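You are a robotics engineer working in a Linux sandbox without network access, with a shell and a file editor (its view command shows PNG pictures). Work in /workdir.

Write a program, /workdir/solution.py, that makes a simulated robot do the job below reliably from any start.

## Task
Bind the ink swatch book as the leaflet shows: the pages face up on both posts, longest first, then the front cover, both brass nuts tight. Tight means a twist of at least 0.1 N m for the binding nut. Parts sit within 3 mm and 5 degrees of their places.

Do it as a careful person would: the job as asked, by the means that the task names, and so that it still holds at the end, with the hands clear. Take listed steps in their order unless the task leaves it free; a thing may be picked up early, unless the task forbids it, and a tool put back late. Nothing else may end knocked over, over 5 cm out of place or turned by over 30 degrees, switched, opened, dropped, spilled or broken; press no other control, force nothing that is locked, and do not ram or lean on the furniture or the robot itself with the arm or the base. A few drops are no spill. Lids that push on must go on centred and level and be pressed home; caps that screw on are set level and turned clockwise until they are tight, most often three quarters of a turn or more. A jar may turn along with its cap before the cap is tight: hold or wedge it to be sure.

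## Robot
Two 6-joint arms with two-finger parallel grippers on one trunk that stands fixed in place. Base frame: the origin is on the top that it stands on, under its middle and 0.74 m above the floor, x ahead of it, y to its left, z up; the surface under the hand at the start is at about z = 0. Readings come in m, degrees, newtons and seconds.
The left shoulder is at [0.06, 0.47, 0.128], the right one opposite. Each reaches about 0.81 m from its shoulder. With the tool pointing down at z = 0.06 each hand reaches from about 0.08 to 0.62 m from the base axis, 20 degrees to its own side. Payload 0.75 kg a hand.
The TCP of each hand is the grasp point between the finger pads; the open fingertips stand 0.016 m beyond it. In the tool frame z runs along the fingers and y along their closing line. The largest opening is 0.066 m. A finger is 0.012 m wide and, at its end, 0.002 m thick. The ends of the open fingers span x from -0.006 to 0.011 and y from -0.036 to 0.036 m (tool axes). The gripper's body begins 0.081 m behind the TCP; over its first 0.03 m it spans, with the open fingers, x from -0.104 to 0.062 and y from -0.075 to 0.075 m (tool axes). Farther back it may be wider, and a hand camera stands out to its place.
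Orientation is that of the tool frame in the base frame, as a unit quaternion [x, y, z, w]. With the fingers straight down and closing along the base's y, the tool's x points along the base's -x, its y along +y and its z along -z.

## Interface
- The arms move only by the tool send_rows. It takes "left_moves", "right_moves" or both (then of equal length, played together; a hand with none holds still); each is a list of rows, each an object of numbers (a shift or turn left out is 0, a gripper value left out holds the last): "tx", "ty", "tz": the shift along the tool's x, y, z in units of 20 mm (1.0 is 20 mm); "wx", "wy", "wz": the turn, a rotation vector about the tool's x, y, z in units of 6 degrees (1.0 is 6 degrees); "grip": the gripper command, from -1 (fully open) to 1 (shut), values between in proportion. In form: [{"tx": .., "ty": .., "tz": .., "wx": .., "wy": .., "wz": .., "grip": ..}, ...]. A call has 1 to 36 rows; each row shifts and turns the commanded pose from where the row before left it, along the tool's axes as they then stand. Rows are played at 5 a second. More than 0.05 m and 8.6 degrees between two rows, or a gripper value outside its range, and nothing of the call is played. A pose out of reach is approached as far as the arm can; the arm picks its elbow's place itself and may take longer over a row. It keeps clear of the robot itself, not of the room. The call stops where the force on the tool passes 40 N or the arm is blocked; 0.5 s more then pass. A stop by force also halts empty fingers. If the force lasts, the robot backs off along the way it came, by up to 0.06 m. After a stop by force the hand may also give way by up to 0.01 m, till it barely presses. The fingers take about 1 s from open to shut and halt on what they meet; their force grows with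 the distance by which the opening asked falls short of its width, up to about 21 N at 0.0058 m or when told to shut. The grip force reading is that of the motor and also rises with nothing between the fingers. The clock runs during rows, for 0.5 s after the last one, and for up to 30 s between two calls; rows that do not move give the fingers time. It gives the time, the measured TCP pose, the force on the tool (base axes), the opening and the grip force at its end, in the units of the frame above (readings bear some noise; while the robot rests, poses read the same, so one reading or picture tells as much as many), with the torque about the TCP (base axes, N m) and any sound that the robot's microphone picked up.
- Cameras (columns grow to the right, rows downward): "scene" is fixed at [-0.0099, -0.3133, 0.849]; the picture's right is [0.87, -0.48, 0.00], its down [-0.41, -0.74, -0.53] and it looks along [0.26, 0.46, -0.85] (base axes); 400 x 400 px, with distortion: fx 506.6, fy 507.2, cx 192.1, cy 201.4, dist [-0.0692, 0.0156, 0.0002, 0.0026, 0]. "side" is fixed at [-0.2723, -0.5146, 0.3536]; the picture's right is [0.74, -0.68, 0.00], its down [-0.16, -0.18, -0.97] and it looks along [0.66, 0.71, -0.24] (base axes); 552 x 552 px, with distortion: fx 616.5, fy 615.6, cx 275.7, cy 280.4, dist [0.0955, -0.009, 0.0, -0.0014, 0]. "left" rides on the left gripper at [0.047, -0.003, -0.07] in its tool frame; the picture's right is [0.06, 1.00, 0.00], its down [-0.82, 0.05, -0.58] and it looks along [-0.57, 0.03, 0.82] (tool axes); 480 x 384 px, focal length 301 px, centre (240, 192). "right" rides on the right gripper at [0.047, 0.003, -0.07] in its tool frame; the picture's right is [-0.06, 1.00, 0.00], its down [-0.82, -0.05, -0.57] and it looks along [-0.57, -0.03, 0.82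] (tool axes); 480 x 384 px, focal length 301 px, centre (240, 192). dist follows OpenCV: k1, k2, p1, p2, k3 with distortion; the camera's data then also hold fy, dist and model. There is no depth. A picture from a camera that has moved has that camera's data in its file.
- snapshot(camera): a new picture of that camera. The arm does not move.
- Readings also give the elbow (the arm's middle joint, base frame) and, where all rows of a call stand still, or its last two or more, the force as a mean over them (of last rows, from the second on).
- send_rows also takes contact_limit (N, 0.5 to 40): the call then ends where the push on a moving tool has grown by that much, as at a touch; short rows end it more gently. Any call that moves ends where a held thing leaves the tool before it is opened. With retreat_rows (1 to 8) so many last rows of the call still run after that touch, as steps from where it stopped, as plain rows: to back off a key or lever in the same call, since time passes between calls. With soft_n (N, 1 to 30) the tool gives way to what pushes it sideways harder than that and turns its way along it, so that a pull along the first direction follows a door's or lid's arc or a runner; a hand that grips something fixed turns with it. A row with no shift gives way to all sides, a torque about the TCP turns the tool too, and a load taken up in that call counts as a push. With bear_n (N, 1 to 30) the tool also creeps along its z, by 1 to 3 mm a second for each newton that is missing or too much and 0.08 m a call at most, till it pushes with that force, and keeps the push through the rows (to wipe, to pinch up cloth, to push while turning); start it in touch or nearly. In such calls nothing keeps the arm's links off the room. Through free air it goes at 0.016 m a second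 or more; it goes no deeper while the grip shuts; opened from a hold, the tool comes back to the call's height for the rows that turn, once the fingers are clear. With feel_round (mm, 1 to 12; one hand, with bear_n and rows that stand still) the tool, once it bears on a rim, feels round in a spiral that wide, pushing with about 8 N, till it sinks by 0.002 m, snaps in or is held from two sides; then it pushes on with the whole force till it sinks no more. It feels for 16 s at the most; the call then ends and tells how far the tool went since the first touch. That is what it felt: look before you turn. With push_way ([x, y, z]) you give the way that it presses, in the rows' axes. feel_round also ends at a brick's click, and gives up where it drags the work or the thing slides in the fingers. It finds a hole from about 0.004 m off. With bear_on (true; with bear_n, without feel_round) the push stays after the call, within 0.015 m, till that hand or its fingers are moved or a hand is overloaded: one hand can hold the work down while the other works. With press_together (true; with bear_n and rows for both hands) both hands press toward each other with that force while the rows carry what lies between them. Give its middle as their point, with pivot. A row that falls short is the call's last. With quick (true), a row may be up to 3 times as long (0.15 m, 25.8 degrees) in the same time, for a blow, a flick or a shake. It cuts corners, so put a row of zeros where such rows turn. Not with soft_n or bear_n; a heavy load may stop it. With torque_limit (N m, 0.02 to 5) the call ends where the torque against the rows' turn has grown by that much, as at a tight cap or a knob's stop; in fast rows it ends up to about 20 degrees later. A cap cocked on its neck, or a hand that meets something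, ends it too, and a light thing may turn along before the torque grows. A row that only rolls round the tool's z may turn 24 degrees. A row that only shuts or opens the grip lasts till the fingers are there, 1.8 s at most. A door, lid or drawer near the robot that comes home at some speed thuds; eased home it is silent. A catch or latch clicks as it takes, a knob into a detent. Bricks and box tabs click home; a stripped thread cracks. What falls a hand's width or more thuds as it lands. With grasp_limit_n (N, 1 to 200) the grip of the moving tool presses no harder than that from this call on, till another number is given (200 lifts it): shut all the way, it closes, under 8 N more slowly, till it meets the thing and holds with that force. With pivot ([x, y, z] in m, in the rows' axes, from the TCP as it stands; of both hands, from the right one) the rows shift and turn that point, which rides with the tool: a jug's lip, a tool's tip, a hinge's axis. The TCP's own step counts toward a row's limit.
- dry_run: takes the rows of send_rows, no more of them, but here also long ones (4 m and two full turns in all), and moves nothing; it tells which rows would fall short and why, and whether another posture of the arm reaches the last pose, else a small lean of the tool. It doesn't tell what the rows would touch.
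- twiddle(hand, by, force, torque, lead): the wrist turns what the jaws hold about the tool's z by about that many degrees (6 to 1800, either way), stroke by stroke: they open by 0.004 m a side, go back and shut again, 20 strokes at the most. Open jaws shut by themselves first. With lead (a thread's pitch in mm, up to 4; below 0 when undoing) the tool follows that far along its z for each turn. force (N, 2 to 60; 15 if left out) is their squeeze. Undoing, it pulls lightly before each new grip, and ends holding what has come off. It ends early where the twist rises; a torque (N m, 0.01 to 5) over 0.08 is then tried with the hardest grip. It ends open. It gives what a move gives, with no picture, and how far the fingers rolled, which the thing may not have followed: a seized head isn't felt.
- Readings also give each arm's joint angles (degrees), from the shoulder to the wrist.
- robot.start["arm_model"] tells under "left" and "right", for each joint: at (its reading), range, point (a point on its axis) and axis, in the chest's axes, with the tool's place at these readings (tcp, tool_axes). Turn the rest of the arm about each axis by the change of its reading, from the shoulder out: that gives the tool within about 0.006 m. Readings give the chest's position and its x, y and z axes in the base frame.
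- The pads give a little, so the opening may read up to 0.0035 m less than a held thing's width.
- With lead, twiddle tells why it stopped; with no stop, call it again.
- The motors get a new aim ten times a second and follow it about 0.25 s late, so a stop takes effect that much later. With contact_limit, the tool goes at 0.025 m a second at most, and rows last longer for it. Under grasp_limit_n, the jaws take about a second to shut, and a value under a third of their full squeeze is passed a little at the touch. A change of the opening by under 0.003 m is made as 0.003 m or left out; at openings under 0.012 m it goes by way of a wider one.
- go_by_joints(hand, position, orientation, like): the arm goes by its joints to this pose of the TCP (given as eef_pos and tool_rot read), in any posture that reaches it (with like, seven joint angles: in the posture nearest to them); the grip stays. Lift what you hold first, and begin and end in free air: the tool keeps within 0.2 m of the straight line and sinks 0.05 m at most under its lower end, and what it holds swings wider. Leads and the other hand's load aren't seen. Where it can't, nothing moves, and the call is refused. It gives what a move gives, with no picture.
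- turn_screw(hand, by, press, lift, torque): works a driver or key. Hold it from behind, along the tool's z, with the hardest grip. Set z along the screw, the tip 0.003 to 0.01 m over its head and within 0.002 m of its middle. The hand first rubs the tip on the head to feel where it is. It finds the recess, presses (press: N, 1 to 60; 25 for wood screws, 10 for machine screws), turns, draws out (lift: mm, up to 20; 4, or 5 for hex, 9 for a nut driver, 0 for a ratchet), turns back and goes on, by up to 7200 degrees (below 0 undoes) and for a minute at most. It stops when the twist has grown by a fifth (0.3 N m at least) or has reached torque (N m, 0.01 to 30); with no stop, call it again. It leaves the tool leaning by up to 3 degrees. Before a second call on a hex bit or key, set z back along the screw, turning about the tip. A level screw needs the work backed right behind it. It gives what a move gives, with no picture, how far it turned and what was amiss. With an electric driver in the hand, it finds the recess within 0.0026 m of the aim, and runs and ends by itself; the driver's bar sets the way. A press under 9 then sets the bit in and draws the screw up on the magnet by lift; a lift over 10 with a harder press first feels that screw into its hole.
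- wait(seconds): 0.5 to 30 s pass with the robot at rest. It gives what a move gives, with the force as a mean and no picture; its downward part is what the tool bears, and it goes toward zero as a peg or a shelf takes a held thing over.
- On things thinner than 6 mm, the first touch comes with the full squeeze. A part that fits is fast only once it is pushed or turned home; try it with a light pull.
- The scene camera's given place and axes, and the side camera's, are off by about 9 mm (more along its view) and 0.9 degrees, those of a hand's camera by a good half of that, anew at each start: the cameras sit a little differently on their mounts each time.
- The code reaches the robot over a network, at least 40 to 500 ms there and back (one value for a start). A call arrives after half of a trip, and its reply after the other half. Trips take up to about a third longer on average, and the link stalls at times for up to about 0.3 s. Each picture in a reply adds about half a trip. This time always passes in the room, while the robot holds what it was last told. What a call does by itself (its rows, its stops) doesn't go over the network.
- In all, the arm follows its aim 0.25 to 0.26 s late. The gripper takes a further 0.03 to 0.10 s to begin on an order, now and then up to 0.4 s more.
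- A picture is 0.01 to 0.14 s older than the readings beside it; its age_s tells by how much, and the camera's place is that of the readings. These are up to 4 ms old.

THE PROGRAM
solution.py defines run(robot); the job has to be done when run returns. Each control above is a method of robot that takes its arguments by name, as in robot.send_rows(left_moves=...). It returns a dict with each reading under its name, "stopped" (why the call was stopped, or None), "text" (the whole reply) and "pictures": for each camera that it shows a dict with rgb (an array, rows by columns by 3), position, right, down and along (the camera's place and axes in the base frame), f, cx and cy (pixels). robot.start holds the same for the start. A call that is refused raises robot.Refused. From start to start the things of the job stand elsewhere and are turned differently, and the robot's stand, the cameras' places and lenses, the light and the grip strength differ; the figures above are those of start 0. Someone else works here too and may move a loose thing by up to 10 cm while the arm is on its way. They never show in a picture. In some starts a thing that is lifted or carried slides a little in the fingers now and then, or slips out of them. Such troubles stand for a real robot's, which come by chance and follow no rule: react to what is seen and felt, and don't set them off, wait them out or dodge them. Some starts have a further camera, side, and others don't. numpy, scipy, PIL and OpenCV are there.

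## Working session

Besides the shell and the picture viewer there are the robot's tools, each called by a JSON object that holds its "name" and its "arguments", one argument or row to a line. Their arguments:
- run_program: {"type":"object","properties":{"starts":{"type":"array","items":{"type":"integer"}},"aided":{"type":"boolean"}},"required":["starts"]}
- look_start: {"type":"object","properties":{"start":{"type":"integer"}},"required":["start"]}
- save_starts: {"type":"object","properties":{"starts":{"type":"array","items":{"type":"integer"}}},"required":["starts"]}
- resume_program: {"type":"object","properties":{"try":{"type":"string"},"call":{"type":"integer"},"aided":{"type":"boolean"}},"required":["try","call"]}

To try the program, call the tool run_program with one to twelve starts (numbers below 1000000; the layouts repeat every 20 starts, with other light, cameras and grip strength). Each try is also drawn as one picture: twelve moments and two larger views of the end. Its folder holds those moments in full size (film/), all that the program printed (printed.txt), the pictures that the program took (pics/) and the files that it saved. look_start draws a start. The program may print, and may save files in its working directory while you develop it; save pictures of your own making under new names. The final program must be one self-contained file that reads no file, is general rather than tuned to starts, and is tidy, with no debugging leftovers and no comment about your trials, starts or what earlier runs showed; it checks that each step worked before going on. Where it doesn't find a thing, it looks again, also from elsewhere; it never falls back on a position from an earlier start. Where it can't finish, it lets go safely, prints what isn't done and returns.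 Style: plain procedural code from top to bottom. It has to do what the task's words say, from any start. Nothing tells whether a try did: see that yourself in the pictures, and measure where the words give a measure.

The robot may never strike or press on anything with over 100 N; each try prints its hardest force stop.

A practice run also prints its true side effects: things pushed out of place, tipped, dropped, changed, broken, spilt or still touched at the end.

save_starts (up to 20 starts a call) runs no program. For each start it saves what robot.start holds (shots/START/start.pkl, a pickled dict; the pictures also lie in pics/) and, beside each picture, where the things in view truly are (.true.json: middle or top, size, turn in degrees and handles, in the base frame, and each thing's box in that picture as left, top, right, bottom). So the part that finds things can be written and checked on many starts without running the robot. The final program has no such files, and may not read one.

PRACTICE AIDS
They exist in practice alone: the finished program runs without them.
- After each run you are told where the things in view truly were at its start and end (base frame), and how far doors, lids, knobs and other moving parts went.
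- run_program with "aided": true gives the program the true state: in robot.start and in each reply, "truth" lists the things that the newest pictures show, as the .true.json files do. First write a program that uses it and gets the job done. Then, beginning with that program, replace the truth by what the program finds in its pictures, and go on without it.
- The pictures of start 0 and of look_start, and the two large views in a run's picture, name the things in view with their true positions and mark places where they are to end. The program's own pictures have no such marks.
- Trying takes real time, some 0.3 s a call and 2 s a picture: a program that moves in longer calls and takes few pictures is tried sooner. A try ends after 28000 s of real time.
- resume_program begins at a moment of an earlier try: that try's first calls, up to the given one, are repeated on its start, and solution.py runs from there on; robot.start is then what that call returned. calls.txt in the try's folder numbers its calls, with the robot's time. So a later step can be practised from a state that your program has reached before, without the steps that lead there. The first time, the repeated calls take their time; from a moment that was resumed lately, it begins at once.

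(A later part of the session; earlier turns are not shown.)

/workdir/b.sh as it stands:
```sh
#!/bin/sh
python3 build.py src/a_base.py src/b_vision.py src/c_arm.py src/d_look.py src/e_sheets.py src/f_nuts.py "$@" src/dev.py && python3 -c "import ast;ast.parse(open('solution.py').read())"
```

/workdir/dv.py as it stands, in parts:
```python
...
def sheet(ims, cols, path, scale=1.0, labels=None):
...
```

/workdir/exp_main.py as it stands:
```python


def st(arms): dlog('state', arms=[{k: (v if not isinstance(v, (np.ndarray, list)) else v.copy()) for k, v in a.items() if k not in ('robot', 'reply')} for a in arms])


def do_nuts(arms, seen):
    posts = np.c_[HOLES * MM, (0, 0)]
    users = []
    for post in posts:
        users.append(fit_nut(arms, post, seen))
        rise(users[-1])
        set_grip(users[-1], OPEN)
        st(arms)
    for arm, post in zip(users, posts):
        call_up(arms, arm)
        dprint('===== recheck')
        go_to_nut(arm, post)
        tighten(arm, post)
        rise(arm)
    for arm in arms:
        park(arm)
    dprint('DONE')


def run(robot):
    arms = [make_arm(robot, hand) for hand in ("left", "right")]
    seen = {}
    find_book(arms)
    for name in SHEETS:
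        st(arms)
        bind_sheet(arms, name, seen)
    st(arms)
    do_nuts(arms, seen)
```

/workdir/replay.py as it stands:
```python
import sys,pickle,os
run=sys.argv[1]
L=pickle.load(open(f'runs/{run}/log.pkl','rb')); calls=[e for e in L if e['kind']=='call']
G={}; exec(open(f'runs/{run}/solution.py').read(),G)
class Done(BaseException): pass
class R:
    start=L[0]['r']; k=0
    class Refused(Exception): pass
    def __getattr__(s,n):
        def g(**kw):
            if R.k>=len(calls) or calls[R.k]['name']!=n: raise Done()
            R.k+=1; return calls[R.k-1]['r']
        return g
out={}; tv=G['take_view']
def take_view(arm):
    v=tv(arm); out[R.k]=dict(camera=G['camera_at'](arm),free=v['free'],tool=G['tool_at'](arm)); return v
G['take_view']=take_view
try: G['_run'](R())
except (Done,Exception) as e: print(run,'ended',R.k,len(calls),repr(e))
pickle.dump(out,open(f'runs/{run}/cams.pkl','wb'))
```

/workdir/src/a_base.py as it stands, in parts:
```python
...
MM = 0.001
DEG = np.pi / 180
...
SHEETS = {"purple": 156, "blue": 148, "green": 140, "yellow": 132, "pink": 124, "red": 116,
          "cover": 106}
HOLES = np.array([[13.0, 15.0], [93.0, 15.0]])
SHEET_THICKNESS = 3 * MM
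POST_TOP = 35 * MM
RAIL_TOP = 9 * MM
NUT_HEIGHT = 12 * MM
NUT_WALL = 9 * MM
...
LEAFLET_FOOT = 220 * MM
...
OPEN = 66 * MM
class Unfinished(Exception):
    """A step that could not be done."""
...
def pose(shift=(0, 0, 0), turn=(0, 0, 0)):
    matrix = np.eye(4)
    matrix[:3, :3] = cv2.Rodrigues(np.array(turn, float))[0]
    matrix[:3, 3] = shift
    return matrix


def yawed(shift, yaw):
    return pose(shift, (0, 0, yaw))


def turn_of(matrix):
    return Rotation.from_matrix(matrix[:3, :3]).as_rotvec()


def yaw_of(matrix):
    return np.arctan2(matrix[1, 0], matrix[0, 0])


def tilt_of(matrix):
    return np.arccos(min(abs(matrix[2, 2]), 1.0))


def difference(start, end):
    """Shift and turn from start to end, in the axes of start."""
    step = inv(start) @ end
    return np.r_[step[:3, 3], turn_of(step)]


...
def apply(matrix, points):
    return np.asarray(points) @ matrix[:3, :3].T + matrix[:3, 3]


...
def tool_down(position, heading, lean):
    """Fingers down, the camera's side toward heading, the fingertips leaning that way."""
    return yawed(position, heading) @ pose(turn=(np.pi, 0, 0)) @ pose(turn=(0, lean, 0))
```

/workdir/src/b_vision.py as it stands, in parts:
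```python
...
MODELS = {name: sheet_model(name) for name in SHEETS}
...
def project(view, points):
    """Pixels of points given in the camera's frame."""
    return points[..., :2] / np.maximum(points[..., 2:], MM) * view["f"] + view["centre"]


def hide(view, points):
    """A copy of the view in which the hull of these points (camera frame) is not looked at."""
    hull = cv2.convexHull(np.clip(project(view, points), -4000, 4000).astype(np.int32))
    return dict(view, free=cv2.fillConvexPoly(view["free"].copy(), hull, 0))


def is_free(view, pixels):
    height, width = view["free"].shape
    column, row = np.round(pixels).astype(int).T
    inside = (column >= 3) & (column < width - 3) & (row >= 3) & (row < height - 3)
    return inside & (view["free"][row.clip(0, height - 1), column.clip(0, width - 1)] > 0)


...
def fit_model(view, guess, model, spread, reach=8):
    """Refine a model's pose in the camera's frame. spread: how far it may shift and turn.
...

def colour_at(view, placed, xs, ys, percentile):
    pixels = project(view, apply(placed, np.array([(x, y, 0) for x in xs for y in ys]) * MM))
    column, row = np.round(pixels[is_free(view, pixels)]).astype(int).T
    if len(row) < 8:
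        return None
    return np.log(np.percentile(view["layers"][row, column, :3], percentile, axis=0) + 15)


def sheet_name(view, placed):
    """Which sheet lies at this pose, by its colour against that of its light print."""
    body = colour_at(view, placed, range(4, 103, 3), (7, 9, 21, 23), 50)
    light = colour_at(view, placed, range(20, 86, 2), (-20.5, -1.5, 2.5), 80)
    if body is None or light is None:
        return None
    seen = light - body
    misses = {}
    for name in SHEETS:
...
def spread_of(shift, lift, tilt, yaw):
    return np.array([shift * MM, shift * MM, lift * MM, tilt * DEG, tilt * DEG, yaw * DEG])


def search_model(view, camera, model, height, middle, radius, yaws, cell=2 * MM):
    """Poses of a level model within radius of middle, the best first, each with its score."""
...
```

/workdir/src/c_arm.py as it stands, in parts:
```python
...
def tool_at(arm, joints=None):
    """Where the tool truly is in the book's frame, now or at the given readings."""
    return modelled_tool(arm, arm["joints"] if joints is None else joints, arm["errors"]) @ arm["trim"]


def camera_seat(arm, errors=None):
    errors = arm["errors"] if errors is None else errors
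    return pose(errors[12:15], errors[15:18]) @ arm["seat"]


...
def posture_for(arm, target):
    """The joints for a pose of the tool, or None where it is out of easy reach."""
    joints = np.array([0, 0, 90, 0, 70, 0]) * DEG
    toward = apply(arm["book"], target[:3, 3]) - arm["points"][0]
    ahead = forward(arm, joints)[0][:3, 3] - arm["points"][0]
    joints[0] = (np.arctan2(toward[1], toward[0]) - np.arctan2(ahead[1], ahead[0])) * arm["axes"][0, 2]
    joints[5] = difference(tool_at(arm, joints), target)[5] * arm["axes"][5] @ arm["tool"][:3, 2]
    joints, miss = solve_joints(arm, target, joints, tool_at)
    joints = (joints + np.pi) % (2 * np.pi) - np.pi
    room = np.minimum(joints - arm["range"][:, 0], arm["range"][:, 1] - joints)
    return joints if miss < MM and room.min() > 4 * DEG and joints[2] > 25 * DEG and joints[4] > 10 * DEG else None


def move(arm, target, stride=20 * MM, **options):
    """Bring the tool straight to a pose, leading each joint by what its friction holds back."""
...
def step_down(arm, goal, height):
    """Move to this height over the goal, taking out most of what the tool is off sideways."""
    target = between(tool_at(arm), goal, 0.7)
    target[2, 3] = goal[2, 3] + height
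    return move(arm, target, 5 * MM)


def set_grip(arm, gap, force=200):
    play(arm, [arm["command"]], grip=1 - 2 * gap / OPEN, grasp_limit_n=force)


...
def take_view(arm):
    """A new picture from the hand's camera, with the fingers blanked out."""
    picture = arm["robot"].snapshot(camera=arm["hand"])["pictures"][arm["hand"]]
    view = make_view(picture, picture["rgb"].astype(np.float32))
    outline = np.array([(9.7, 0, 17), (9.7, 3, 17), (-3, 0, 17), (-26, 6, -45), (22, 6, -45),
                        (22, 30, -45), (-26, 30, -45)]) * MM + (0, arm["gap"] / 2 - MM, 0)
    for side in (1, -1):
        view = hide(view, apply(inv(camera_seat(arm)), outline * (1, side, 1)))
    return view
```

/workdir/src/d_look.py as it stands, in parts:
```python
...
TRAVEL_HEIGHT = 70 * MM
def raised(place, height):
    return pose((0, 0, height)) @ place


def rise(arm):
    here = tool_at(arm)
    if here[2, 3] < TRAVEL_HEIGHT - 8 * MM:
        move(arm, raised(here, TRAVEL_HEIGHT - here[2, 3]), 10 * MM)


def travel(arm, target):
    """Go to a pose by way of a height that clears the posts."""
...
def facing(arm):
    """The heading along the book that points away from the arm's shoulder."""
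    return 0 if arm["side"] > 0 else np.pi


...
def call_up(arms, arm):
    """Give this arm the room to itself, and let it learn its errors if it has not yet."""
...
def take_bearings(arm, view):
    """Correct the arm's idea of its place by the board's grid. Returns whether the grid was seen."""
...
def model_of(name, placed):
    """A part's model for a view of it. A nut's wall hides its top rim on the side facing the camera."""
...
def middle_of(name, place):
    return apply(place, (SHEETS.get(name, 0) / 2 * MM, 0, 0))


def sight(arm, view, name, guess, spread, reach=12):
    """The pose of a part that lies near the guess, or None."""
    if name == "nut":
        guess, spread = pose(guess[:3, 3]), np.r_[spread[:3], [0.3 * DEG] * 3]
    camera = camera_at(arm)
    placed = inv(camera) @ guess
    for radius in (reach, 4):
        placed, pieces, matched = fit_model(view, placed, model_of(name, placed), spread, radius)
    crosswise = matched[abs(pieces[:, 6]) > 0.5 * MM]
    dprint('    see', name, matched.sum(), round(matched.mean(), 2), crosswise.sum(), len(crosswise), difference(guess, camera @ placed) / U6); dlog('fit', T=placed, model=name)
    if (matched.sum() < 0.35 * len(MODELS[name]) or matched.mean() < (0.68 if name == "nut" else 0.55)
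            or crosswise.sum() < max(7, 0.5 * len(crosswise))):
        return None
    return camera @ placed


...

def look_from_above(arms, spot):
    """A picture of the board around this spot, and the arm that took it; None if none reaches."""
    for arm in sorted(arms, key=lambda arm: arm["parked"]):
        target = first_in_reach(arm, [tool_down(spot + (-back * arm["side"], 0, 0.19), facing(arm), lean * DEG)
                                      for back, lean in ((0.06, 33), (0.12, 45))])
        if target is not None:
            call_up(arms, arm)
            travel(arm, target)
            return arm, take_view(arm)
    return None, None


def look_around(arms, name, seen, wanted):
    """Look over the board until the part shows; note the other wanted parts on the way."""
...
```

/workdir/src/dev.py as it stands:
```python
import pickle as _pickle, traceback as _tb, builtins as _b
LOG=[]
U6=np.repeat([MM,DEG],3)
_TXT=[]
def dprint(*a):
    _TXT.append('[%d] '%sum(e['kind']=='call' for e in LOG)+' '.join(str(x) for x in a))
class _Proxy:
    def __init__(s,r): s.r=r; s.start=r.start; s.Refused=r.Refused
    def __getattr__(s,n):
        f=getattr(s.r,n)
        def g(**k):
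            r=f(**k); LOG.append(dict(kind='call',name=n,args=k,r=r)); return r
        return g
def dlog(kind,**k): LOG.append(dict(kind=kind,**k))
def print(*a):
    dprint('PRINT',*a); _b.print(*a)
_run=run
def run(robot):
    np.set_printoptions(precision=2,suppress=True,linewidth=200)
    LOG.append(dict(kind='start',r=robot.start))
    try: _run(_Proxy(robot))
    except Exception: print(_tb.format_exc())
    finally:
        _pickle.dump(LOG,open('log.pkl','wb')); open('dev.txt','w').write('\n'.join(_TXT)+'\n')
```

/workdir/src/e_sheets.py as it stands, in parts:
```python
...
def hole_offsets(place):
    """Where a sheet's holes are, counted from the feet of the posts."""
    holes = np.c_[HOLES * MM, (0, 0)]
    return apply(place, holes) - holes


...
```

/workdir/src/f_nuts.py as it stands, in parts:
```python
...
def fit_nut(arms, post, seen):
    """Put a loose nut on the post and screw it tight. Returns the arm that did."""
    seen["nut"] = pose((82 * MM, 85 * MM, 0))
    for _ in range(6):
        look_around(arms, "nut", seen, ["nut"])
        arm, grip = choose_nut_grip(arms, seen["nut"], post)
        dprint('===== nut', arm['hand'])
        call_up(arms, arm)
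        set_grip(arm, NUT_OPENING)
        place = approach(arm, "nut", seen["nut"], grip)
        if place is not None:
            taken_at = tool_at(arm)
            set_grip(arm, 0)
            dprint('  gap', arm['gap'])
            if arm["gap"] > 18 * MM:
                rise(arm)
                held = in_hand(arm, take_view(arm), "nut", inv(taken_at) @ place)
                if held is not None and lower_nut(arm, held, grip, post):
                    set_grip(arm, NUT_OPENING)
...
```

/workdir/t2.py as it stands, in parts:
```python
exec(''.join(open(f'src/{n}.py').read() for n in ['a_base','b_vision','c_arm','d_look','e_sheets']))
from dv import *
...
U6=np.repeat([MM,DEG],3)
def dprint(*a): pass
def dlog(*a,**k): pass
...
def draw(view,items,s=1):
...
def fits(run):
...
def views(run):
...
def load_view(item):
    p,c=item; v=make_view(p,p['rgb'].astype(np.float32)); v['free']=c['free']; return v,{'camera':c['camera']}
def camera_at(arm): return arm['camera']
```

```bash
cd /workdir && cat > c34.py <<'E'
exec(open('t2.py').read())
ims=[];labs=[]
for run,name,k0,k1 in (('021_start1','blue',157,186),('021_start3','purple',49,68),('021_start4','blue',145,169),('021_start5','purple',74,104),('021_start6','purple',49,74)):
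    V=views(run); n=0
    for k in V:
        if k0<=k<=k1:
            v,arm=load_view(V[k]); cam=arm['camera']
            if not is_free(v,project(v,apply(inv(cam),[[0.06,0,0.02],[0.06,0.02,0.02]]))).any(): continue
            best=None; rows=[]
            for roll in (0,10,20):
              for h in (14,28):
                g=pose((0,.015,h*MM))@pose(turn=(roll*DEG,0,0))@pose((0,-.015,0))
                placed=inv(cam)@g
                for radius in (12,6,4): placed,pieces,m=fit_model(v,placed,MODELS[name],spread_of(5,8,8,4),radius)
                P=cam@placed; rows.append(int(m.sum()))
                if best is None or m.sum()>best[0]: best=(m.sum(),m.mean(),P,placed)
            print(run,k,rows,round(best[1],2),hole_offsets(best[2]).ravel()/MM,turn_of(best[2])/DEG)
            if n<3: ims.append(draw(v,[(best[3],MODELS[name])])); labs.append(f'{run[-1]}:{k}'); n+=1
sheet(ims,5,'v/a.png',0.62,labs)
E
python3 c34.py
```

```text
021_start1 159 [74, 55, 54, 74, 52, 74] 0.89 [ 0.65 -0.17 29.34  0.64  0.14 30.47] [22.04 -0.76  0.38]
021_start1 163 [54, 59, 54, 59, 54, 59] 0.72 [ 2.36  4.54 39.8   2.1   2.67 33.58] [19.21  4.19 -2.08]
021_start1 173 [24, 33, 33, 34, 33, 34] 0.65 [ 3.36 -0.64 22.43  3.22 -3.46 18.55] [17.23  2.46 -2.42]
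021_start1 175 [91, 91, 91, 91, 91, 91] 0.89 [ 1.29 -0.28 27.13  1.26 -0.73 29.4 ] [17.82 -1.66 -0.06]
021_start1 177 [65, 78, 78, 78, 45, 78] 0.91 [ 1.31 -0.49 29.    1.3  -0.72 29.82] [21.73 -0.61 -0.05]
021_start1 179 [43, 33, 47, 50, 47, 50] 0.66 [ 2.81  5.21 39.82  2.47  2.85 32.83] [18.92  4.68 -2.5 ]
021_start1 183 [44, 44, 44, 44, 44, 44] 0.73 [ 2.72 -1.08 25.89  2.66 -0.3  28.86] [18.92 -2.02  0.91]
021_start1 185 [87, 87, 87, 87, 47, 87] 0.9 [ 1.05 -0.51 27.21  1.   -0.91 29.87] [18.68 -1.93  0.02]
021_start3 51 [62, 59, 75, 75, 75, 75] 0.87 [ 0.76 -0.96 26.1   0.76 -0.88 26.49] [21.52 -0.27  0.11]
021_start3 53 [49, 49, 49, 49, 49, 49] 0.77 [ 4.86  2.88 33.27  4.86  3.37 33.84] [20.32 -0.34  0.42]
021_start3 55 [62, 46, 62, 62, 62, 62] 0.7 [ 3.83  4.5  38.31  3.42  2.85 30.38] [17.53  5.47 -2.05]
021_start3 58 [66, 57, 66, 77, 66, 77] 0.88 [ 0.63 -0.37 28.01  0.63 -0.33 27.67] [21.65  0.25 -0.02]
021_start3 60 [59, 59, 59, 59, 61, 59] 0.69 [ 3.95  4.64 39.04  3.49  2.92 30.7 ] [17.59  5.75 -2.14]
021_start3 64 [52, 48, 52, 48, 48, 48] 0.75 [ 0.72 -3.22  9.95  0.62 -2.17 13.7 ] [12.81 -2.59  1.05]
021_start3 66 [88, 88, 88, 88, 88, 88] 0.89 [ 0.62 -0.28 25.06  0.6  -0.61 26.78] [18.08 -1.26 -0.04]
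021_start3 68 [81, 60, 81, 81, 81, 81] 0.93 [ 0.68 -0.13 26.85  0.68  0.04 27.13] [21.31 -0.18  0.16]
021_start4 147 [55, 47, 55, 73, 43, 73] 0.88 [ 0.88 -0.04 25.4   0.85  0.18 27.22] [21.47 -1.25  0.4 ]
021_start4 152 [61, 59, 61, 61, 61, 61] 0.73 [ 0.73  0.7  25.67  0.73  0.51 25.45] [16.35  0.14 -0.16]
021_start4 154 [45, 45, 46, 45, 46, 45] 0.74 [ 5.5   2.19 35.47  5.5   2.24 36.18] [20.58 -0.49  0.12]
021_start4 158 [42, 42, 42, 43, 42, 43] 0.86 [-2.24 -2.25 32.1  -2.27 -1.95 30.31] [22.8   1.31 -0.05]
021_start4 160 [67, 54, 67, 67, 67, 67] 0.85 [ 0.75 -0.3  25.69  0.73 -0.07 27.64] [21.54 -1.35  0.42]
021_start4 162 [63, 60, 63, 63, 63, 63] 0.75 [ 2.71  4.21 36.79  2.34  2.03 29.44] [17.24  4.99 -2.34]
021_start4 166 [46, 46, 46, 46, 46, 46] 0.73 [ 6.37  1.89 35.97  6.36  2.09 37.47] [21.   -1.04  0.34]
021_start4 168 [44, 42, 43, 43, 44, 41] 0.92 [-1.74 -1.55 29.54 -1.85 -1.94 33.77] [22.56 -3.04  0.32]
021_start5 76 [64, 45, 64, 64, 64, 64] 0.91 [-0.69 -0.66 30.75 -0.71 -0.78 29.16] [22.26  1.11 -0.31]
021_start5 81 [48, 64, 58, 63, 58, 63] 0.74 [-1.71  1.65 29.38 -1.74  2.23 31.72] [18.86 -1.6   0.69]
021_start5 83 [54, 75, 75, 75, 75, 75] 0.91 [-1.76  1.39 31.01 -1.77  1.4  30.34] [20.02  0.48 -0.08]
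021_start5 95 [73, 77, 73, 84, 73, 84] 0.97 [-2.2  -0.36 30.3  -2.21 -0.15 29.02] [19.73  0.93 -0.01]
021_start5 98 [87, 60, 87, 87, 45, 87] 0.97 [-1.49 -0.31 28.61 -1.49 -0.29 28.3 ] [21.67  0.22 -0.03]
021_start5 100 [58, 67, 58, 67, 58, 67] 0.76 [-1.35  0.09 29.52 -1.35 -0.19 28.88] [21.1   0.42 -0.28]
021_start5 104 [49, 58, 58, 58, 58, 58] 0.94 [ 0.92  2.34 35.45  0.92  2.17 35.45] [22.02 -0.02 -0.12]
021_start6 51 [81, 56, 81, 56, 81, 81] 0.9 [ 0.13 -0.08 25.22  0.12 -0.03 26.4 ] [21.62 -0.83  0.2 ]
021_start6 53 [54, 59, 54, 59, 58, 59] 0.89 [ 3.3   1.64 31.56  3.29  2.29 32.76] [21.44 -0.76  0.62]
021_start6 55 [62, 60, 62, 63, 62, 63] 0.73 [ 0.36  2.97 30.26  0.26  2.09 26.37] [18.73  2.66 -1.08]
021_start6 65 [71, 78, 71, 87, 86, 87] 0.93 [-0.06  0.35 24.49 -0.1   0.02 27.12] [20.48 -1.91  0.1 ]
021_start6 67 [36, 33, 35, 33, 35, 33] 0.54 [-2.39  2.62  6.04 -2.43  3.87  8.19] [ 2.29 -1.52  0.92]
021_start6 69 [50, 49, 49, 49, 49, 49] 0.98 [-1.44 -1.24 29.19 -1.51 -1.55 32.51] [24.43 -2.39  0.29]
```

View /workdir/v/a.png

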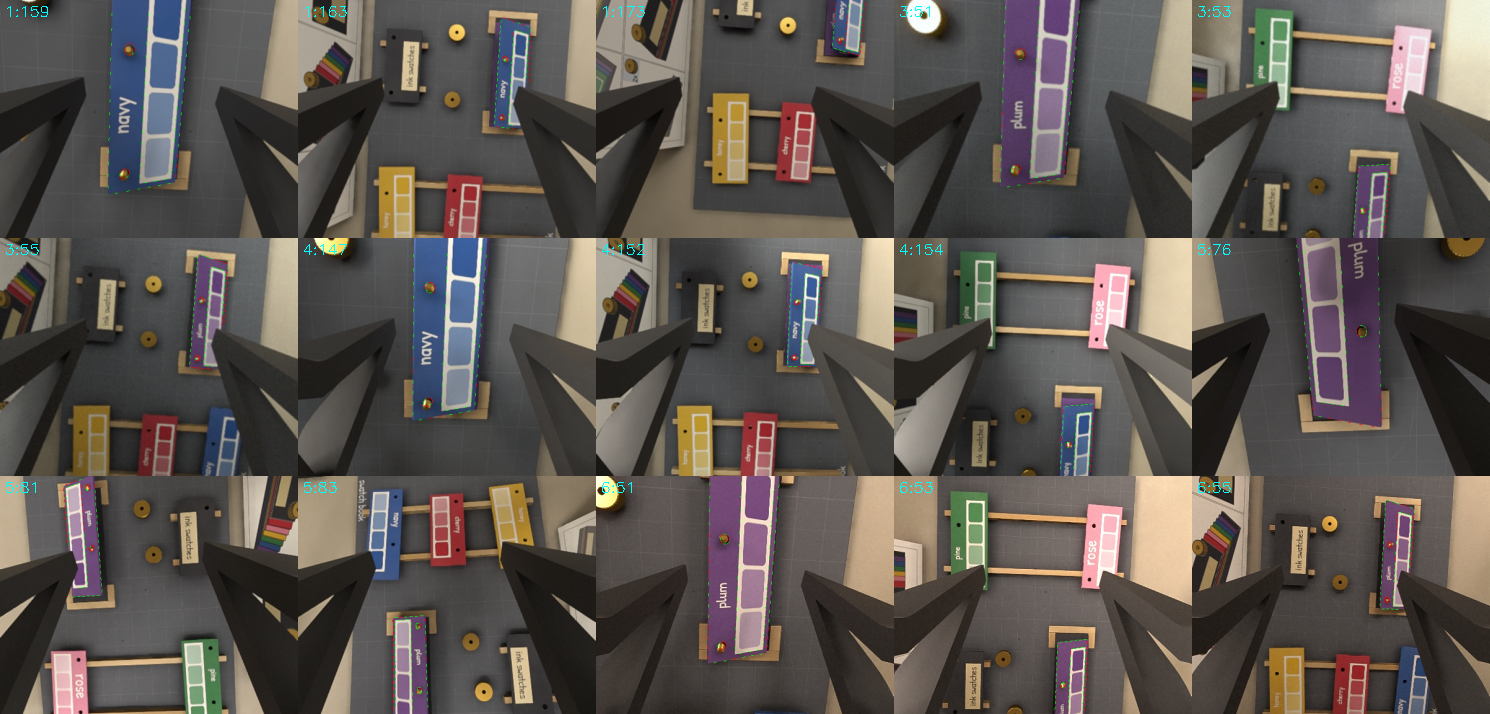

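```bash
cd /workdir
python3 - <<'E'
import re
def sub(path, old, new):
    s=open(path).read(); assert s.count(old)==1,(path,old,s.count(old)); open(path,'w').write(s.replace(old,new))
sub('src/a_base.py','POST_TOP = 35 * MM\n','POST_TOP = 35 * MM\nPOST_SHOULDER = 25.3 * MM\n')
sub('src/c_arm.py',"""    return joints if miss < MM and room.min() > 4 * DEG and joints[2] > 25 * DEG and joints[4] > 10 * DEG else None
""","""    easy = room.min() > 4 * DEG and 25 * DEG < joints[2] < 151 * DEG and joints[4] > 10 * DEG
    return joints if miss < MM and easy else None
""")
sub('src/c_arm.py',"""outline * (1, side, 1)))
    return view""","""outline * (1, side, 1)))
    dlog('view', camera=camera_at(arm), free=view['free'], tool=tool_at(arm))
    return view""")
s=open('src/d_look.py').read()
a=s.index('def sight('); b=s.index('def look_from_above')
s=s[:a]+'''def sight(arm, view, name, guess, spread, reach=12, rolls=(0,)):
    """The pose of a part that lies near the guess, rolled by one of these angles; or None."""
    if name == "nut":
        guess, spread = pose(guess[:3, 3]), np.r_[spread[:3], [0.3 * DEG] * 3]
    camera = camera_at(arm)
    best, most = None, 0.35 * len(MODELS[name])
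    for angle in rolls:
        placed = inv(camera) @ guess @ pose(turn=(angle * DEG, 0, 0))
        for radius in (reach, 6, 4) if len(rolls) > 1 else (reach, 4):
            placed, pieces, matched = fit_model(view, placed, model_of(name, placed), spread, radius)
        crosswise = matched[abs(pieces[:, 6]) > 0.5 * MM]
        dprint('    see', name, matched.sum(), round(matched.mean(), 2), crosswise.sum(), len(crosswise), difference(guess, camera @ placed) / U6); dlog('fit', T=placed, model=name)
        if (matched.sum() >= most and matched.mean() >= (0.68 if name == "nut" else 0.55)
                and crosswise.sum() >= max(7, 0.5 * len(crosswise))):
            best, most = camera @ placed, matched.sum() + 1
            if matched.mean() > 0.8:
                break
    return best


def search(arm, view, name, middle, radius, yaws):
    """The poses at which this part shows within radius of middle, the clearest first."""
    camera = camera_at(arm)
    found = []
    for score, guess in search_model(view, camera, MODELS[name], middle[2], middle, radius,
                                     [0.0] if name == "nut" else yaws):
        if score > 0.25 and all(norm(middle_of(name, guess) - middle_of(name, other)) > 20 * MM for other in found):
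            dprint('   score', round(score, 2))
            place = sight(arm, view, name, guess, spread_of(5, 6, 5, 4), 8, (0,) if name == "nut" else (0, 18, -18))
            if place is not None and (name == "nut" or sheet_name(view, inv(camera) @ place) == name):
                _, y, z = middle_of(name, place)
                if y < LEAFLET_FOOT and -15 * MM < z < TRAVEL_HEIGHT:
                    found.append(place)
    return found


'''+s[b:]
open('src/d_look.py','w').write(s)
E
cat > c35.py <<'E'
exec(open('t2.py').read())
for run,name,k0,k1 in (('021_start1','blue',157,186),('021_start3','purple',49,68),('021_start4','blue',145,169),('021_start5','purple',74,104),('021_start6','purple',49,74)):
    V=views(run); n=0
    for k in V:
        if k0<=k<=k1:
            v,arm=load_view(V[k]); cam=arm['camera']
            if not is_free(v,project(v,apply(inv(cam),[[0.06,0,0.02],[0.06,0.02,0.02]]))).any(): continue
            t=time.time()
            if cam[2,3]>0.2: F=search(arm,v,name,np.array([.08,.09,.009]),.14,np.arange(0,360,4)*DEG)
            else: F=search(arm,v,name,np.array([.075,.0,.015]),.025,np.arange(-12,13,3)*DEG)
            print(run,k,round(cam[2,3],2),round(time.time()-t,1),[(hole_offsets(P).ravel()/MM,turn_of(P)/DEG) for P in F][:1])
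E
python3 c35.py | sed 's/array//g'
```

```text
021_start1 159 0.15 0.2 [(([ 0.65, -0.17, 29.34,  0.64,  0.14, 30.47]), ([22.04, -0.76,  0.38]))]
021_start1 163 0.29 0.5 []
021_start1 173 0.29 0.1 []
021_start1 175 0.29 0.2 [(([ 1.3 , -0.27, 27.12,  1.26, -0.71, 29.36]), ([17.76, -1.64, -0.06]))]
021_start1 177 0.16 0.1 [(([ 1.31, -0.49, 29.  ,  1.3 , -0.72, 29.82]), ([21.73, -0.61, -0.05]))]
021_start1 179 0.27 0.4 []
021_start1 183 0.28 0.4 [(([ 2.66, -1.12, 25.77,  2.61, -0.33, 28.7 ]), ([18.87, -1.99,  0.9 ]))]
021_start1 185 0.28 0.2 [(([ 1.05, -0.5 , 27.19,  1.01, -0.89, 29.8 ]), ([18.6 , -1.9 ,  0.02]))]
021_start3 51 0.15 0.1 [(([ 0.76, -0.96, 26.11,  0.76, -0.88, 26.5 ]), ([21.53, -0.27,  0.11]))]
021_start3 53 0.28 0.2 [(([ 0.09, -1.85,  8.93, -0.05, -0.33, 13.49]), ([13.5 , -3.12,  1.47]))]
021_start3 55 0.29 0.4 [(([ 3.84,  4.48, 38.23,  3.43,  2.83, 30.32]), ([17.52,  5.45, -2.04]))]
021_start3 58 0.15 0.0 [(([ 0.59, -0.35, 27.89,  0.58, -0.31, 27.58]), ([21.56,  0.23, -0.02]))]
021_start3 60 0.28 0.5 [(([ 3.95,  4.5 , 38.55,  3.52,  2.83, 30.39]), ([17.54,  5.62, -2.08]))]
021_start3 64 0.29 0.2 [(([ 0.63, -3.2 ,  9.96,  0.55, -2.19, 13.52]), ([12.73, -2.46,  1.  ]))]
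021_start3 66 0.29 0.3 [(([ 0.59, -0.27, 25.07,  0.57, -0.63, 26.93]), ([18.07, -1.36, -0.05]))]
021_start3 68 0.15 0.2 [(([ 0.68, -0.13, 26.85,  0.68,  0.04, 27.13]), ([21.31, -0.18,  0.16]))]
021_start4 147 0.15 0.2 [(([ 0.88, -0.04, 25.4 ,  0.85,  0.18, 27.22]), ([21.47, -1.25,  0.4 ]))]
021_start4 152 0.3 0.4 [(([ 2.66,  3.78, 36.54,  2.27,  1.56, 28.92]), ([17.17,  5.19, -2.4 ]))]
021_start4 154 0.29 0.3 [(([ 2.9 , -0.39, 22.27,  2.84,  0.16, 25.34]), ([17.09, -2.12,  0.71]))]
021_start4 158 0.3 0.3 [(([-1.51, -1.34, 28.5 , -1.51, -1.44, 29.35]), ([20.31, -0.61,  0.04]))]
021_start4 160 0.17 0.1 [(([ 0.76, -0.3 , 25.73,  0.74, -0.07, 27.68]), ([21.57, -1.35,  0.42]))]
021_start4 162 0.29 0.4 []
021_start4 166 0.3 0.4 [(([ 5.8 ,  1.61, 34.83,  5.79,  1.88, 36.01]), ([20.66, -0.8 ,  0.34]))]
021_start4 168 0.29 0.3 [(([-1.26, -1.  , 27.6 , -1.35, -1.37, 31.39]), ([20.75, -2.73,  0.23]))]
021_start5 76 0.14 0.1 [(([-0.69, -0.66, 30.76, -0.71, -0.78, 29.16]), ([22.27,  1.11, -0.31]))]
021_start5 81 0.28 0.5 []
021_start5 83 0.28 0.2 [(([-2.37, -1.61, 13.15, -2.38, -1.81, 11.86]), ([12.85,  0.91, -0.25]))]
021_start5 95 0.28 0.2 [(([-0.22,  2.18, 17.69, -0.32,  1.69, 21.62]), ([10.02, -2.84, -0.1 ]))]
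021_start5 98 0.16 0.1 [(([-1.49, -0.31, 28.61, -1.49, -0.29, 28.3 ]), ([21.67,  0.22, -0.03]))]
021_start5 100 0.29 0.2 [(([-2.13, -4.97, 13.18, -2.32, -6.05,  7.76]), ([12.81,  3.78, -1.21]))]
021_start5 104 0.29 0.3 [(([ 0.2 ,  1.92, 33.13,  0.2 ,  1.78, 33.17]), ([21.37, -0.05, -0.1 ]))]
021_start6 51 0.16 0.2 [(([ 0.13, -0.08, 25.23,  0.12, -0.03, 26.4 ]), ([21.62, -0.83,  0.2 ]))]
021_start6 53 0.29 0.3 [(([ 2.92,  1.55, 31.11,  2.92,  2.14, 31.8 ]), ([21.19, -0.41,  0.51]))]
021_start6 55 0.3 0.3 [(([ 0.38,  2.99, 30.4 ,  0.27,  2.1 , 26.42]), ([18.68,  2.72, -1.1 ]))]
021_start6 65 0.3 0.3 [(([ 0.47,  0.49, 24.54,  0.47,  0.57, 24.47]), ([19.08,  0.06,  0.05]))]
021_start6 67 0.29 0.4 []
021_start6 69 0.3 0.3 [(([-0.85, -0.48, 26.79, -0.85, -0.5 , 27.85]), ([21.99, -0.75,  0.13]))]
```

```bash
cd /workdir && cat > src/e_sheets.py <<'E'


# ---------------------------------------------------------------- taking hold of parts

def look_closely(arm, name, place, grip):
    """Hover over a part. Returns its pose as seen from there, or None if it is gone."""
    middle = middle_of(name, place)
    level = yawed(middle, yaw_of(place)) @ pose(-middle_of(name, np.eye(4)))
    travel(arm, raised(level @ grip, 45 * MM))
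    found = search(arm, take_view(arm), name, middle, 25 * MM, yaw_of(place) + np.arange(-12, 13, 3) * DEG)
    return found[0] if found else None


def approach(arm, name, place, grip):
    """Lower the open fingers around a part, looking on the way. Returns its pose if they got there."""
    if norm(difference(tool_at(arm), place @ grip)[3:]) > 8 * DEG:
        travel(arm, raised(place @ grip, 45 * MM))
    for height in (18, 8, 3, 0):
        short = step_down(arm, place @ grip, height * MM)
        if short > 6 * MM:
            dprint('  blocked', height, short / MM)
            return None
        if height in (18, 3):
            place = sight(arm, take_view(arm), name, place, spread_of(3, 3, 2, 2))
            if place is None:
                return None
    for _ in range(3):
        miss = tool_at(arm)[:3, 3] - (place @ grip)[:3, 3]
        dprint('  grasp miss', miss / MM)
        if abs(miss[2]) < 0.8 * MM and norm(miss[:2]) < 2 * MM:
            break
        short = step_down(arm, place @ grip, 0.3 * miss[2])
        if miss[2] > 1.5 * MM and short > 0.55 * miss[2]:
            dprint('  resting', short / MM)
            step_down(arm, place @ grip, 2.3 * miss[2])
            break
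    return place


def in_hand(arm, view, name, held):
    """The held part's pose in the tool's frame, seen anew; None if it is no longer there."""
    guess = tool_at(arm) @ held
    place = sight(arm, view, name, guess, spread_of(3, 3, 3, 3))
    if place is None:
        found = search(arm, view, name, middle_of(name, guess), 20 * MM,
                       yaw_of(guess) + np.arange(-9, 10, 3) * DEG)
        place = found[0] if found else None
    return None if place is None else inv(tool_at(arm)) @ place


def track(arm, name, held):
    """Look at the board and the held part. Returns the part's pose in the tool's frame, or None."""
    if arm["gap"] < (15 if name == "nut" else 45) * MM:
        return None
    view = take_view(arm)
    held = in_hand(arm, view, name, held)
    if held is not None:
        low, high = MODELS[name].min(axis=0) - 2 * MM, MODELS[name].max(axis=0) + 2 * MM
        depth = NUT_HEIGHT if name == "nut" else SHEET_THICKNESS
        corners = [(x, y, z) for x in (low[0], high[0]) for y in (low[1], high[1]) for z in (0, -depth)]
        take_bearings(arm, hide(view, apply(inv(camera_seat(arm)) @ held, corners)))
    return held


# ---------------------------------------------------------------- the sheets

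SHEET_FORCE = 14
FINGERTIPS = np.array([(x, y, 16) for x in (8.4, -1.55) for y in (-26, 26)]) * MM


def seat_of(name):
    """The height of a sheet's top face in the bound book."""
    return (list(SHEETS).index(name) + 2) * SHEET_THICKNESS


def grip_on_sheet(name, place, heading, lean, shift):
    """The tool's pose in a sheet's frame, across its long edges.

    The tips reach below it where there is room, but not so far that they would
    land on the stack before the sheet is past the posts' shoulders.
    """
    on_rails = abs(middle_of(name, place)[2] - RAIL_TOP - SHEET_THICKNESS) < 2.5 * MM and tilt_of(place) < 3 * DEG
    overhang = min(4.5 * MM if on_rails else MM, POST_SHOULDER + 0.7 * MM - seat_of(name))
    tool = tool_down((0, 0, 0), heading, lean)
    tips = apply(tool, FINGERTIPS)
    along = (SHEETS[name] / 2 - 6 * np.cos(heading) + shift) * MM
    return pose((along - tips[:, 0].mean(), 0, -SHEET_THICKNESS - overhang - tips[:, 2].min())) @ tool


def choose_grip(arms, name, place, shift):
    """An arm and a grip that reach both the sheet and the posts."""
    ways = [(0, 25), (0, 10), (np.pi, 10), (np.pi, 0), (np.pi, 25)]
    if tilt_of(place) > 8 * DEG or middle_of(name, place)[2] < 7 * MM:
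        ways.insert(4, ways.pop(0))
    for turn, lean in ways:
        choices = []
        for arm in arms:
            grip = grip_on_sheet(name, place, facing(arm) + turn, lean * DEG, shift)
            postures = [posture_for(arm, raised(at @ grip, height))
                        for at in (place, np.eye(4)) for height in (0, TRAVEL_HEIGHT)]
            if all(joints is not None for joints in postures):
                bend = min(joints[2] for joints in postures) + (0 if arm["parked"] else 10 * DEG)
                choices.append((bend, arm, grip))
        if choices:
            return max(choices, key=lambda choice: choice[0])[1:]
    raise Unfinished(f"the {name} sheet is out of reach")


def hole_offsets(place):
    """Where a sheet's holes are, counted from the feet of the posts."""
    holes = np.c_[HOLES * MM, (0, 0)]
    return apply(place, holes) - holes


def is_on_posts(place):
    offsets = hole_offsets(place)
    return norm(offsets[:, :2], axis=1).max() < 2.7 * MM and offsets[:, 2].max() < POST_TOP + MM


def is_seated(name, place):
    return (is_on_posts(place) and abs(hole_offsets(place)[:, 2] - seat_of(name)).max() < 2.5 * MM
            and tilt_of(place) < 3 * DEG)


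def thread_sheet(arm, name, held):
    """Lower the held sheet over both posts to just above its seat. Returns whether it got there.

    It may catch on the posts' tips or shoulders: it is then lifted and lowered anew.
    """
    clear = POST_TOP + SHEET_THICKNESS + 2 * MM
    if not is_on_posts(tool_at(arm) @ held):
        rise(arm)
        held = track(arm, name, held)
        if held is None:
            return False
        travel(arm, pose((0, 0, clear + 13 * MM)) @ inv(held))
    short = 0
    for _ in range(60):
        held = track(arm, name, held)
        if held is None:
            return False
        place = tool_at(arm) @ held
        offsets = hole_offsets(place)
        height, miss = offsets[:, 2].max(), norm(offsets[:, :2], axis=1).max()
        overhang = -apply(inv(held), FINGERTIPS)[:, 2].min() - SHEET_THICKNESS
        release = seat_of(name) + max(overhang, 0)
        dprint('  holes', offsets.ravel() / MM, 'short', round(short / MM, 1), 'rel', round(release / MM, 1), arm['reply'][arm['hand'] + '_ft_force'])
        on_shoulder = height > POST_SHOULDER + SHEET_THICKNESS - MM > release + MM
        if is_on_posts(place) and height < release + 2 * MM and not on_shoulder:
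            return True
        if short > 2 * MM:
            dprint('   CAUGHT')
            aim = height + short + 4 * MM
        elif not is_on_posts(place) and height < clear + 3 * MM and miss > 1.3 * MM:
            aim = max(clear + 4 * MM, height + 3 * MM)
        else:
            aim = max(height - 4.5 * MM, release - 0.5 * MM)
        short = step_down(arm, inv(held), aim) if aim < height else 0 * step_down(arm, inv(held), aim)
    return False


def bind_sheet(arms, name, seen):
    """Put one sheet on the posts and see that it lies there."""
    order = list(SHEETS)
    for shift in (0, 0, 0, -20, 20, 0, -30, 30):
        if name not in seen:
            look_around(arms, name, seen, order[order.index(name):])
        arm, grip = choose_grip(arms, name, seen[name], shift)
        dprint('=====', name, arm['hand'], shift, round(tilt_of(grip) / DEG))
        call_up(arms, arm)
        place = look_closely(arm, name, seen[name], grip)
        if place is not None and is_seated(name, place):
            return
        if place is not None:
            grip = choose_grip([arm], name, place, shift)[1]
            place = approach(arm, name, place, grip)
        if place is not None:
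            taken_at = tool_at(arm)
            set_grip(arm, 0, SHEET_FORCE)
            dprint('  gap', arm['gap'])
            threaded = thread_sheet(arm, name, inv(taken_at) @ place)
            if not threaded and arm["gap"] > 45 * MM and tool_at(arm)[2, 3] > POST_TOP:
                dprint('  PUT BACK')
                travel(arm, raised(taken_at, 4 * MM))
            set_grip(arm, OPEN)
            place = None
            if threaded:
                place = sight(arm, take_view(arm), name, pose((0, 0, seat_of(name))), spread_of(3, 5, 5, 2),
                              rolls=(0, 10, 20))
        rise(arm)
        if place is None:
            look_around(arms, name, seen, [name])
            continue
        dprint('  seated', is_seated(name, place), hole_offsets(place).ravel() / MM, seat_of(name), tilt_of(place) / DEG)
        if is_seated(name, place):
            return
        seen[name] = place
    raise Unfinished(f"the {name} sheet could not be put on the posts")
E
python3 - <<'E'
def sub(path, old, new):
    s=open(path).read(); assert s.count(old)==1,(path,old,s.count(old)); open(path,'w').write(s.replace(old,new))
sub('src/c_arm.py','''    """Move to this height over the goal, taking out most of what the tool is off sideways."""''','''    """Move to this height over the goal, taking out most of what the tool is off sideways.

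    Returns by how much it stays too high.
    """''')
sub('src/c_arm.py','''    return move(arm, target, 5 * MM)
''','''    move(arm, target, 5 * MM)
    return tool_at(arm)[2, 3] - target[2, 3]
''')
sub('src/f_nuts.py','''        place = approach(arm, "nut", seen["nut"], grip)
''','''        place = look_closely(arm, "nut", seen["nut"], grip)
        if place is not None:
            place = approach(arm, "nut", place, grip)
''')
E
cat > c36.py <<'E'
exec(open('t2.py').read())
def feats(v,T):
    out=[]
    a=np.arange(24)*2*np.pi/24
    def ring(rs):
        P=np.array([(r*np.cos(t),r*np.sin(t),0) for r in rs for t in a])*MM
        px=project(v,apply(T,P)); c,r=np.round(px[is_free(v,px)]).astype(int).T
        return np.log(v['layers'][r,c,:3]+15)
    top=ring((5,7,9.5)); hole=ring((0.8,)); outer=ring((15,))
    if len(top)<20 or len(hole)<3 or len(outer)<3: return None
    g=top.mean(1); m=np.median(top,0)
    return np.r_[np.percentile(g,90)-np.percentile(g,10), np.median(g)-np.median(hole.mean(1)), m[0]-m[2], m[0]-m[1], (norm(outer-m,axis=1)>.25).mean()]
rows=[];ims=[];labs=[]
for run in ['015_start0','016_start0','017_start0','018_start0','019_start0','020_start0','021_start2']:
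    for k,v,name,T,gap in fits(run):
        if name=='nut' and gap>.06:
            _,pcs,m=fit_model(v,T,model_of('nut',T),spread_of(1,1,.1,.1),4)
            f=feats(v,T); print(run,k,round(T[2,3],2),round(m.mean(),2),f)
E
python3 c36.py | head -30
```

```text
Traceback (most recent call last):
  File "/workdir/c36.py", line 15, in <module>
    for k,v,name,T,gap in fits(run):
                          ~~~~^^^^^
  File "<string>", line 36, in fits
  File "<string>", line 564, in take_view
  File "<string>", line 54, in camera_at
KeyError: 'camera'
```

```bash
cd /workdir && python3 - <<'E'
s=open('t2.py').read()
s=s.replace("""exec(''.join(open(f'src/{n}.py').read() for n in ['a_base','b_vision','c_arm','d_look','e_sheets']))""","""exec(''.join(l for n in ['a_base','b_vision','c_arm','d_look','e_sheets','f_nuts'] for l in open(f'src/{n}.py') if not l.strip().startswith("dlog('view'")))""")
open('t2.py','w').write(s)
E
cat > c36.py <<'E'
exec(open('t2.py').read())
def feats(v,T):
    a=np.arange(24)*2*np.pi/24
    def ring(rs):
        P=np.array([(r*np.cos(t),r*np.sin(t),0) for r in rs for t in a])*MM
        px=project(v,apply(T,P)); c,r=np.round(px[is_free(v,px)]).astype(int).T
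        return np.log(v['layers'][r,c,:3]+15)
    top=ring((5,7,9.5)); hole=ring((0.8,)); outer=ring((15,))
    if len(top)<20 or len(hole)<3 or len(outer)<3: return np.zeros(5)
    g=top.mean(1); m=np.median(top,0)
    return np.r_[np.percentile(g,90)-np.percentile(g,10), np.median(g)-np.median(hole.mean(1)), m[0]-m[2], m[0]-m[1], (norm(outer-m,axis=1)>.25).mean()]
rows=[];ims=[];labs=[]
def go(tag,v,cam):
    arm={'camera':cam}
    c=cam[:3,3]+cam[:3,2]*(-cam[2,3]/cam[2,2])
    for dx in (-.12,.12):
      for dy in (-.1,.1):
        for P in search(arm,v,'nut',np.array([c[0]+dx,c[1]+dy,.012]),.12,[0]):
            T=inv(cam)@P; _,pcs,m=fit_model(v,T,model_of('nut',T),spread_of(1,1,.1,.1),4)
            true=abs(P[0,3]-.082)<.085 and abs(P[1,3]-.085)<.035
            rows.append(np.r_[true,m.mean(),feats(v,T),P[2,3]/MM])
            if not true or rows[-1][2]>.3:
                px=project(v,T[:3,3]); ims.append(cv2.getRectSubPix(v['layers'][...,:3].astype(np.uint8),(60,60),tuple(map(float,px)))); labs.append(len(rows)-1)
for run in ['021_start1','021_start3','021_start4','021_start5','021_start6']:
    V=views(run)
    for k in V:
        if V[k][1]['camera'][2,3]>.2: v,arm=load_view(V[k]); go(f'{run} {k}',v,arm['camera'])
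R=np.array(rows); T=R[R[:,0]>0]; F=R[R[:,0]==0]
print(len(T),len(F))
for q in (0,2,10,50,90,98,100): print(q,np.percentile(T,q,axis=0), np.percentile(F,q,axis=0))
sheet(ims[:60],15,'v/a.png',1.6,labs); pickle.dump(R,open('v/nutrows.pkl','wb'))
E
time python3 c36.py
```

```text
166 6
0 [ 1.    0.69  0.01  0.91  0.07  0.    1.   -2.65] [ 0.    0.86  0.08  1.08  0.94  0.21  1.   -3.4 ]
2 [ 1.    0.7   0.04  1.02  0.85  0.16  1.   -2.33] [ 0.    0.86  0.08  1.1   0.94  0.21  1.   -2.93]
10 [1.   0.82 0.06 1.15 0.89 0.19 1.   1.61] [ 0.    0.88  0.08  1.19  0.95  0.22  1.   -1.05]
50 [1.   0.94 0.1  1.56 0.98 0.25 1.   7.93] [0.   0.91 0.08 1.71 0.97 0.23 1.   2.43]
90 [ 1.    1.    0.13  2.01  1.05  0.28  1.   10.64] [0.   0.97 0.11 1.9  1.05 0.28 1.   9.47]
98 [ 1.    1.    0.17  2.11  1.12  0.32  1.   12.56] [0.   0.99 0.13 1.94 1.1  0.31 1.   9.76]
100 [ 1.    1.    0.18  2.16  1.13  0.33  1.   14.91] [0.   1.   0.13 1.95 1.11 0.32 1.   9.83]
real	0m22.982s
user	0m23.035s
sys	0m0.128s
```

View /workdir/v/a.png

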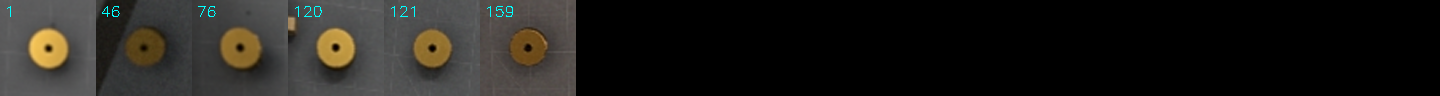

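```bash
cd /workdir && cat src/e_sheets.py | head -5 && grep -n "look_closely" src/*.py && (OMP_NUM_THREADS=1 timeout 500 python3 replay.py 021_start2; sed -i "s/\['021_start1','021_start3','021_start4','021_start5','021_start6'\]/['021_start2']/; s/if V\[k\]\[1\]\['camera'\]\[2,3\]>.2:/if V[k][1]['camera'][2,3]>.2 or k%10==0:/" c36.py; python3 c36.py; python3 -c "
import pickle,numpy as np
np.set_printoptions(precision=2,suppress=True)
R=pickle.load(open('v/nutrows.pkl','rb'))
for i,r in enumerate(R):
    if not r[0] or r[2]>.3: print(i,r)" | head -40)
```

```text
# ---------------------------------------------------------------- taking hold of parts

def look_closely(arm, name, place, grip):
src/e_sheets.py:5:def look_closely(arm, name, place, grip):
src/e_sheets.py:171:        place = look_closely(arm, name, seen[name], grip)
src/f_nuts.py:134:        place = look_closely(arm, "nut", seen["nut"], grip)
25 4
0 [1.   0.81 0.05 0.79 0.73 0.1  1.   0.37] [0.   0.72 0.07 0.16 0.99 0.24 1.   9.28]
2 [1.   0.81 0.05 0.79 0.78 0.12 1.   0.5 ] [0.   0.72 0.07 0.16 0.99 0.24 1.   9.64]
10 [1.   0.89 0.07 1.09 0.85 0.16 1.   2.23] [ 0.    0.72  0.07  0.16  1.    0.24  1.   11.07]
50 [ 1.    0.94  0.12  1.76  1.03  0.25  1.   10.25] [ 0.    0.82  0.07  0.92  1.03  0.26  1.   19.69]
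90 [ 1.    1.    0.18  2.07  1.06  0.27  1.   12.11] [ 0.    0.97  0.09  1.74  1.05  0.27  1.   24.23]
98 [ 1.    1.    0.2   2.19  1.11  0.29  1.   12.66] [ 0.    0.99  0.1   1.77  1.05  0.27  1.   24.26]
100 [ 1.    1.    0.22  2.19  1.11  0.29  1.   12.66] [ 0.    1.    0.1   1.77  1.05  0.27  1.   24.27]
0 [ 0.    0.92  0.1   1.77  0.99  0.24  1.   15.25]
1 [0.   1.   0.07 1.68 1.01 0.25 1.   9.28]
23 [ 0.    0.72  0.07  0.16  1.05  0.27  1.   24.13]
25 [ 0.    0.72  0.07  0.16  1.05  0.27  1.   24.27]
```

View /workdir/v/a.png

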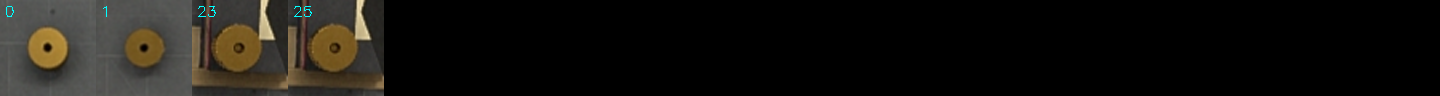

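```bash
cd /workdir && python3 - <<'E'
def sub(path, old, new):
    s=open(path).read(); assert s.count(old)==1,(path,old,s.count(old)); open(path,'w').write(s.replace(old,new))
sub('src/b_vision.py','''def colour_at(view, placed, xs, ys, percentile):
    pixels = project(view, apply(placed, np.array([(x, y, 0) for x in xs for y in ys]) * MM))
    column, row = np.round(pixels[is_free(view, pixels)]).astype(int).T
    if len(row) < 8:
        return None
    return np.log(np.percentile(view["layers"][row, column, :3], percentile, axis=0) + 15)


def sheet_name(view, placed):
    """Which sheet lies at this pose, by its colour against that of its light print."""
    body = colour_at(view, placed, range(4, 103, 3), (7, 9, 21, 23), 50)
    light = colour_at(view, placed, range(20, 86, 2), (-20.5, -1.5, 2.5), 80)
    if body is None or light is None:
        return None
    seen = light - body
''','''def colours_at(view, placed, spots):
    """Log colours at those of the spots (mm, on a part's top face) that are in view."""
    pixels = project(view, apply(placed, np.array([(x, y, 0) for x, y in spots]) * MM))
    column, row = np.round(pixels[is_free(view, pixels)]).astype(int).T
    return np.log(view["layers"][row, column, :3] + 15)


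def is_nut(view, placed):
    """Whether there is a plain disc at this pose that stands out from what is around it."""
    ways = np.array([(np.cos(a), np.sin(a)) for a in np.arange(0, 360, 15) * DEG])
    top = colours_at(view, placed, np.vstack([radius * ways for radius in (5, 7, 9.5)]))
    around = colours_at(view, placed, 15 * ways)
    return (len(top) > 20 and len(around) > 3 and np.ptp(np.percentile(top.mean(axis=1), (10, 90))) < 0.45
            and (norm(around - np.median(top, axis=0), axis=1) > 0.2).mean() > 0.5)


def sheet_name(view, placed):
    """Which sheet lies at this pose, by its colour against that of its light print."""
    body = colours_at(view, placed, [(x, y) for x in range(4, 103, 3) for y in (7, 9, 21, 23)])
    light = colours_at(view, placed, [(x, y) for x in range(20, 86, 2) for y in (-20.5, -1.5, 2.5)])
    if min(len(body), len(light)) < 8:
        return None
    seen = np.percentile(light, 80, axis=0) - np.median(body, axis=0)
''')
sub('src/d_look.py','''            if place is not None and (name == "nut" or sheet_name(view, inv(camera) @ place) == name):
                _, y, z = middle_of(name, place)
''','''            if place is None:
                continue
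            if is_nut(view, inv(camera) @ place) if name == "nut" else sheet_name(view, inv(camera) @ place) == name:
                _, y, z = middle_of(name, place)
''')
E
./b.sh exp_main.py && python3 c35.py | head -3
```

```text
021_start1 159 0.15 0.2 [(array([ 0.65, -0.17, 29.34,  0.64,  0.14, 30.47]), array([22.04, -0.76,  0.38]))]
021_start1 163 0.29 0.5 []
021_start1 173 0.29 0.1 []
```

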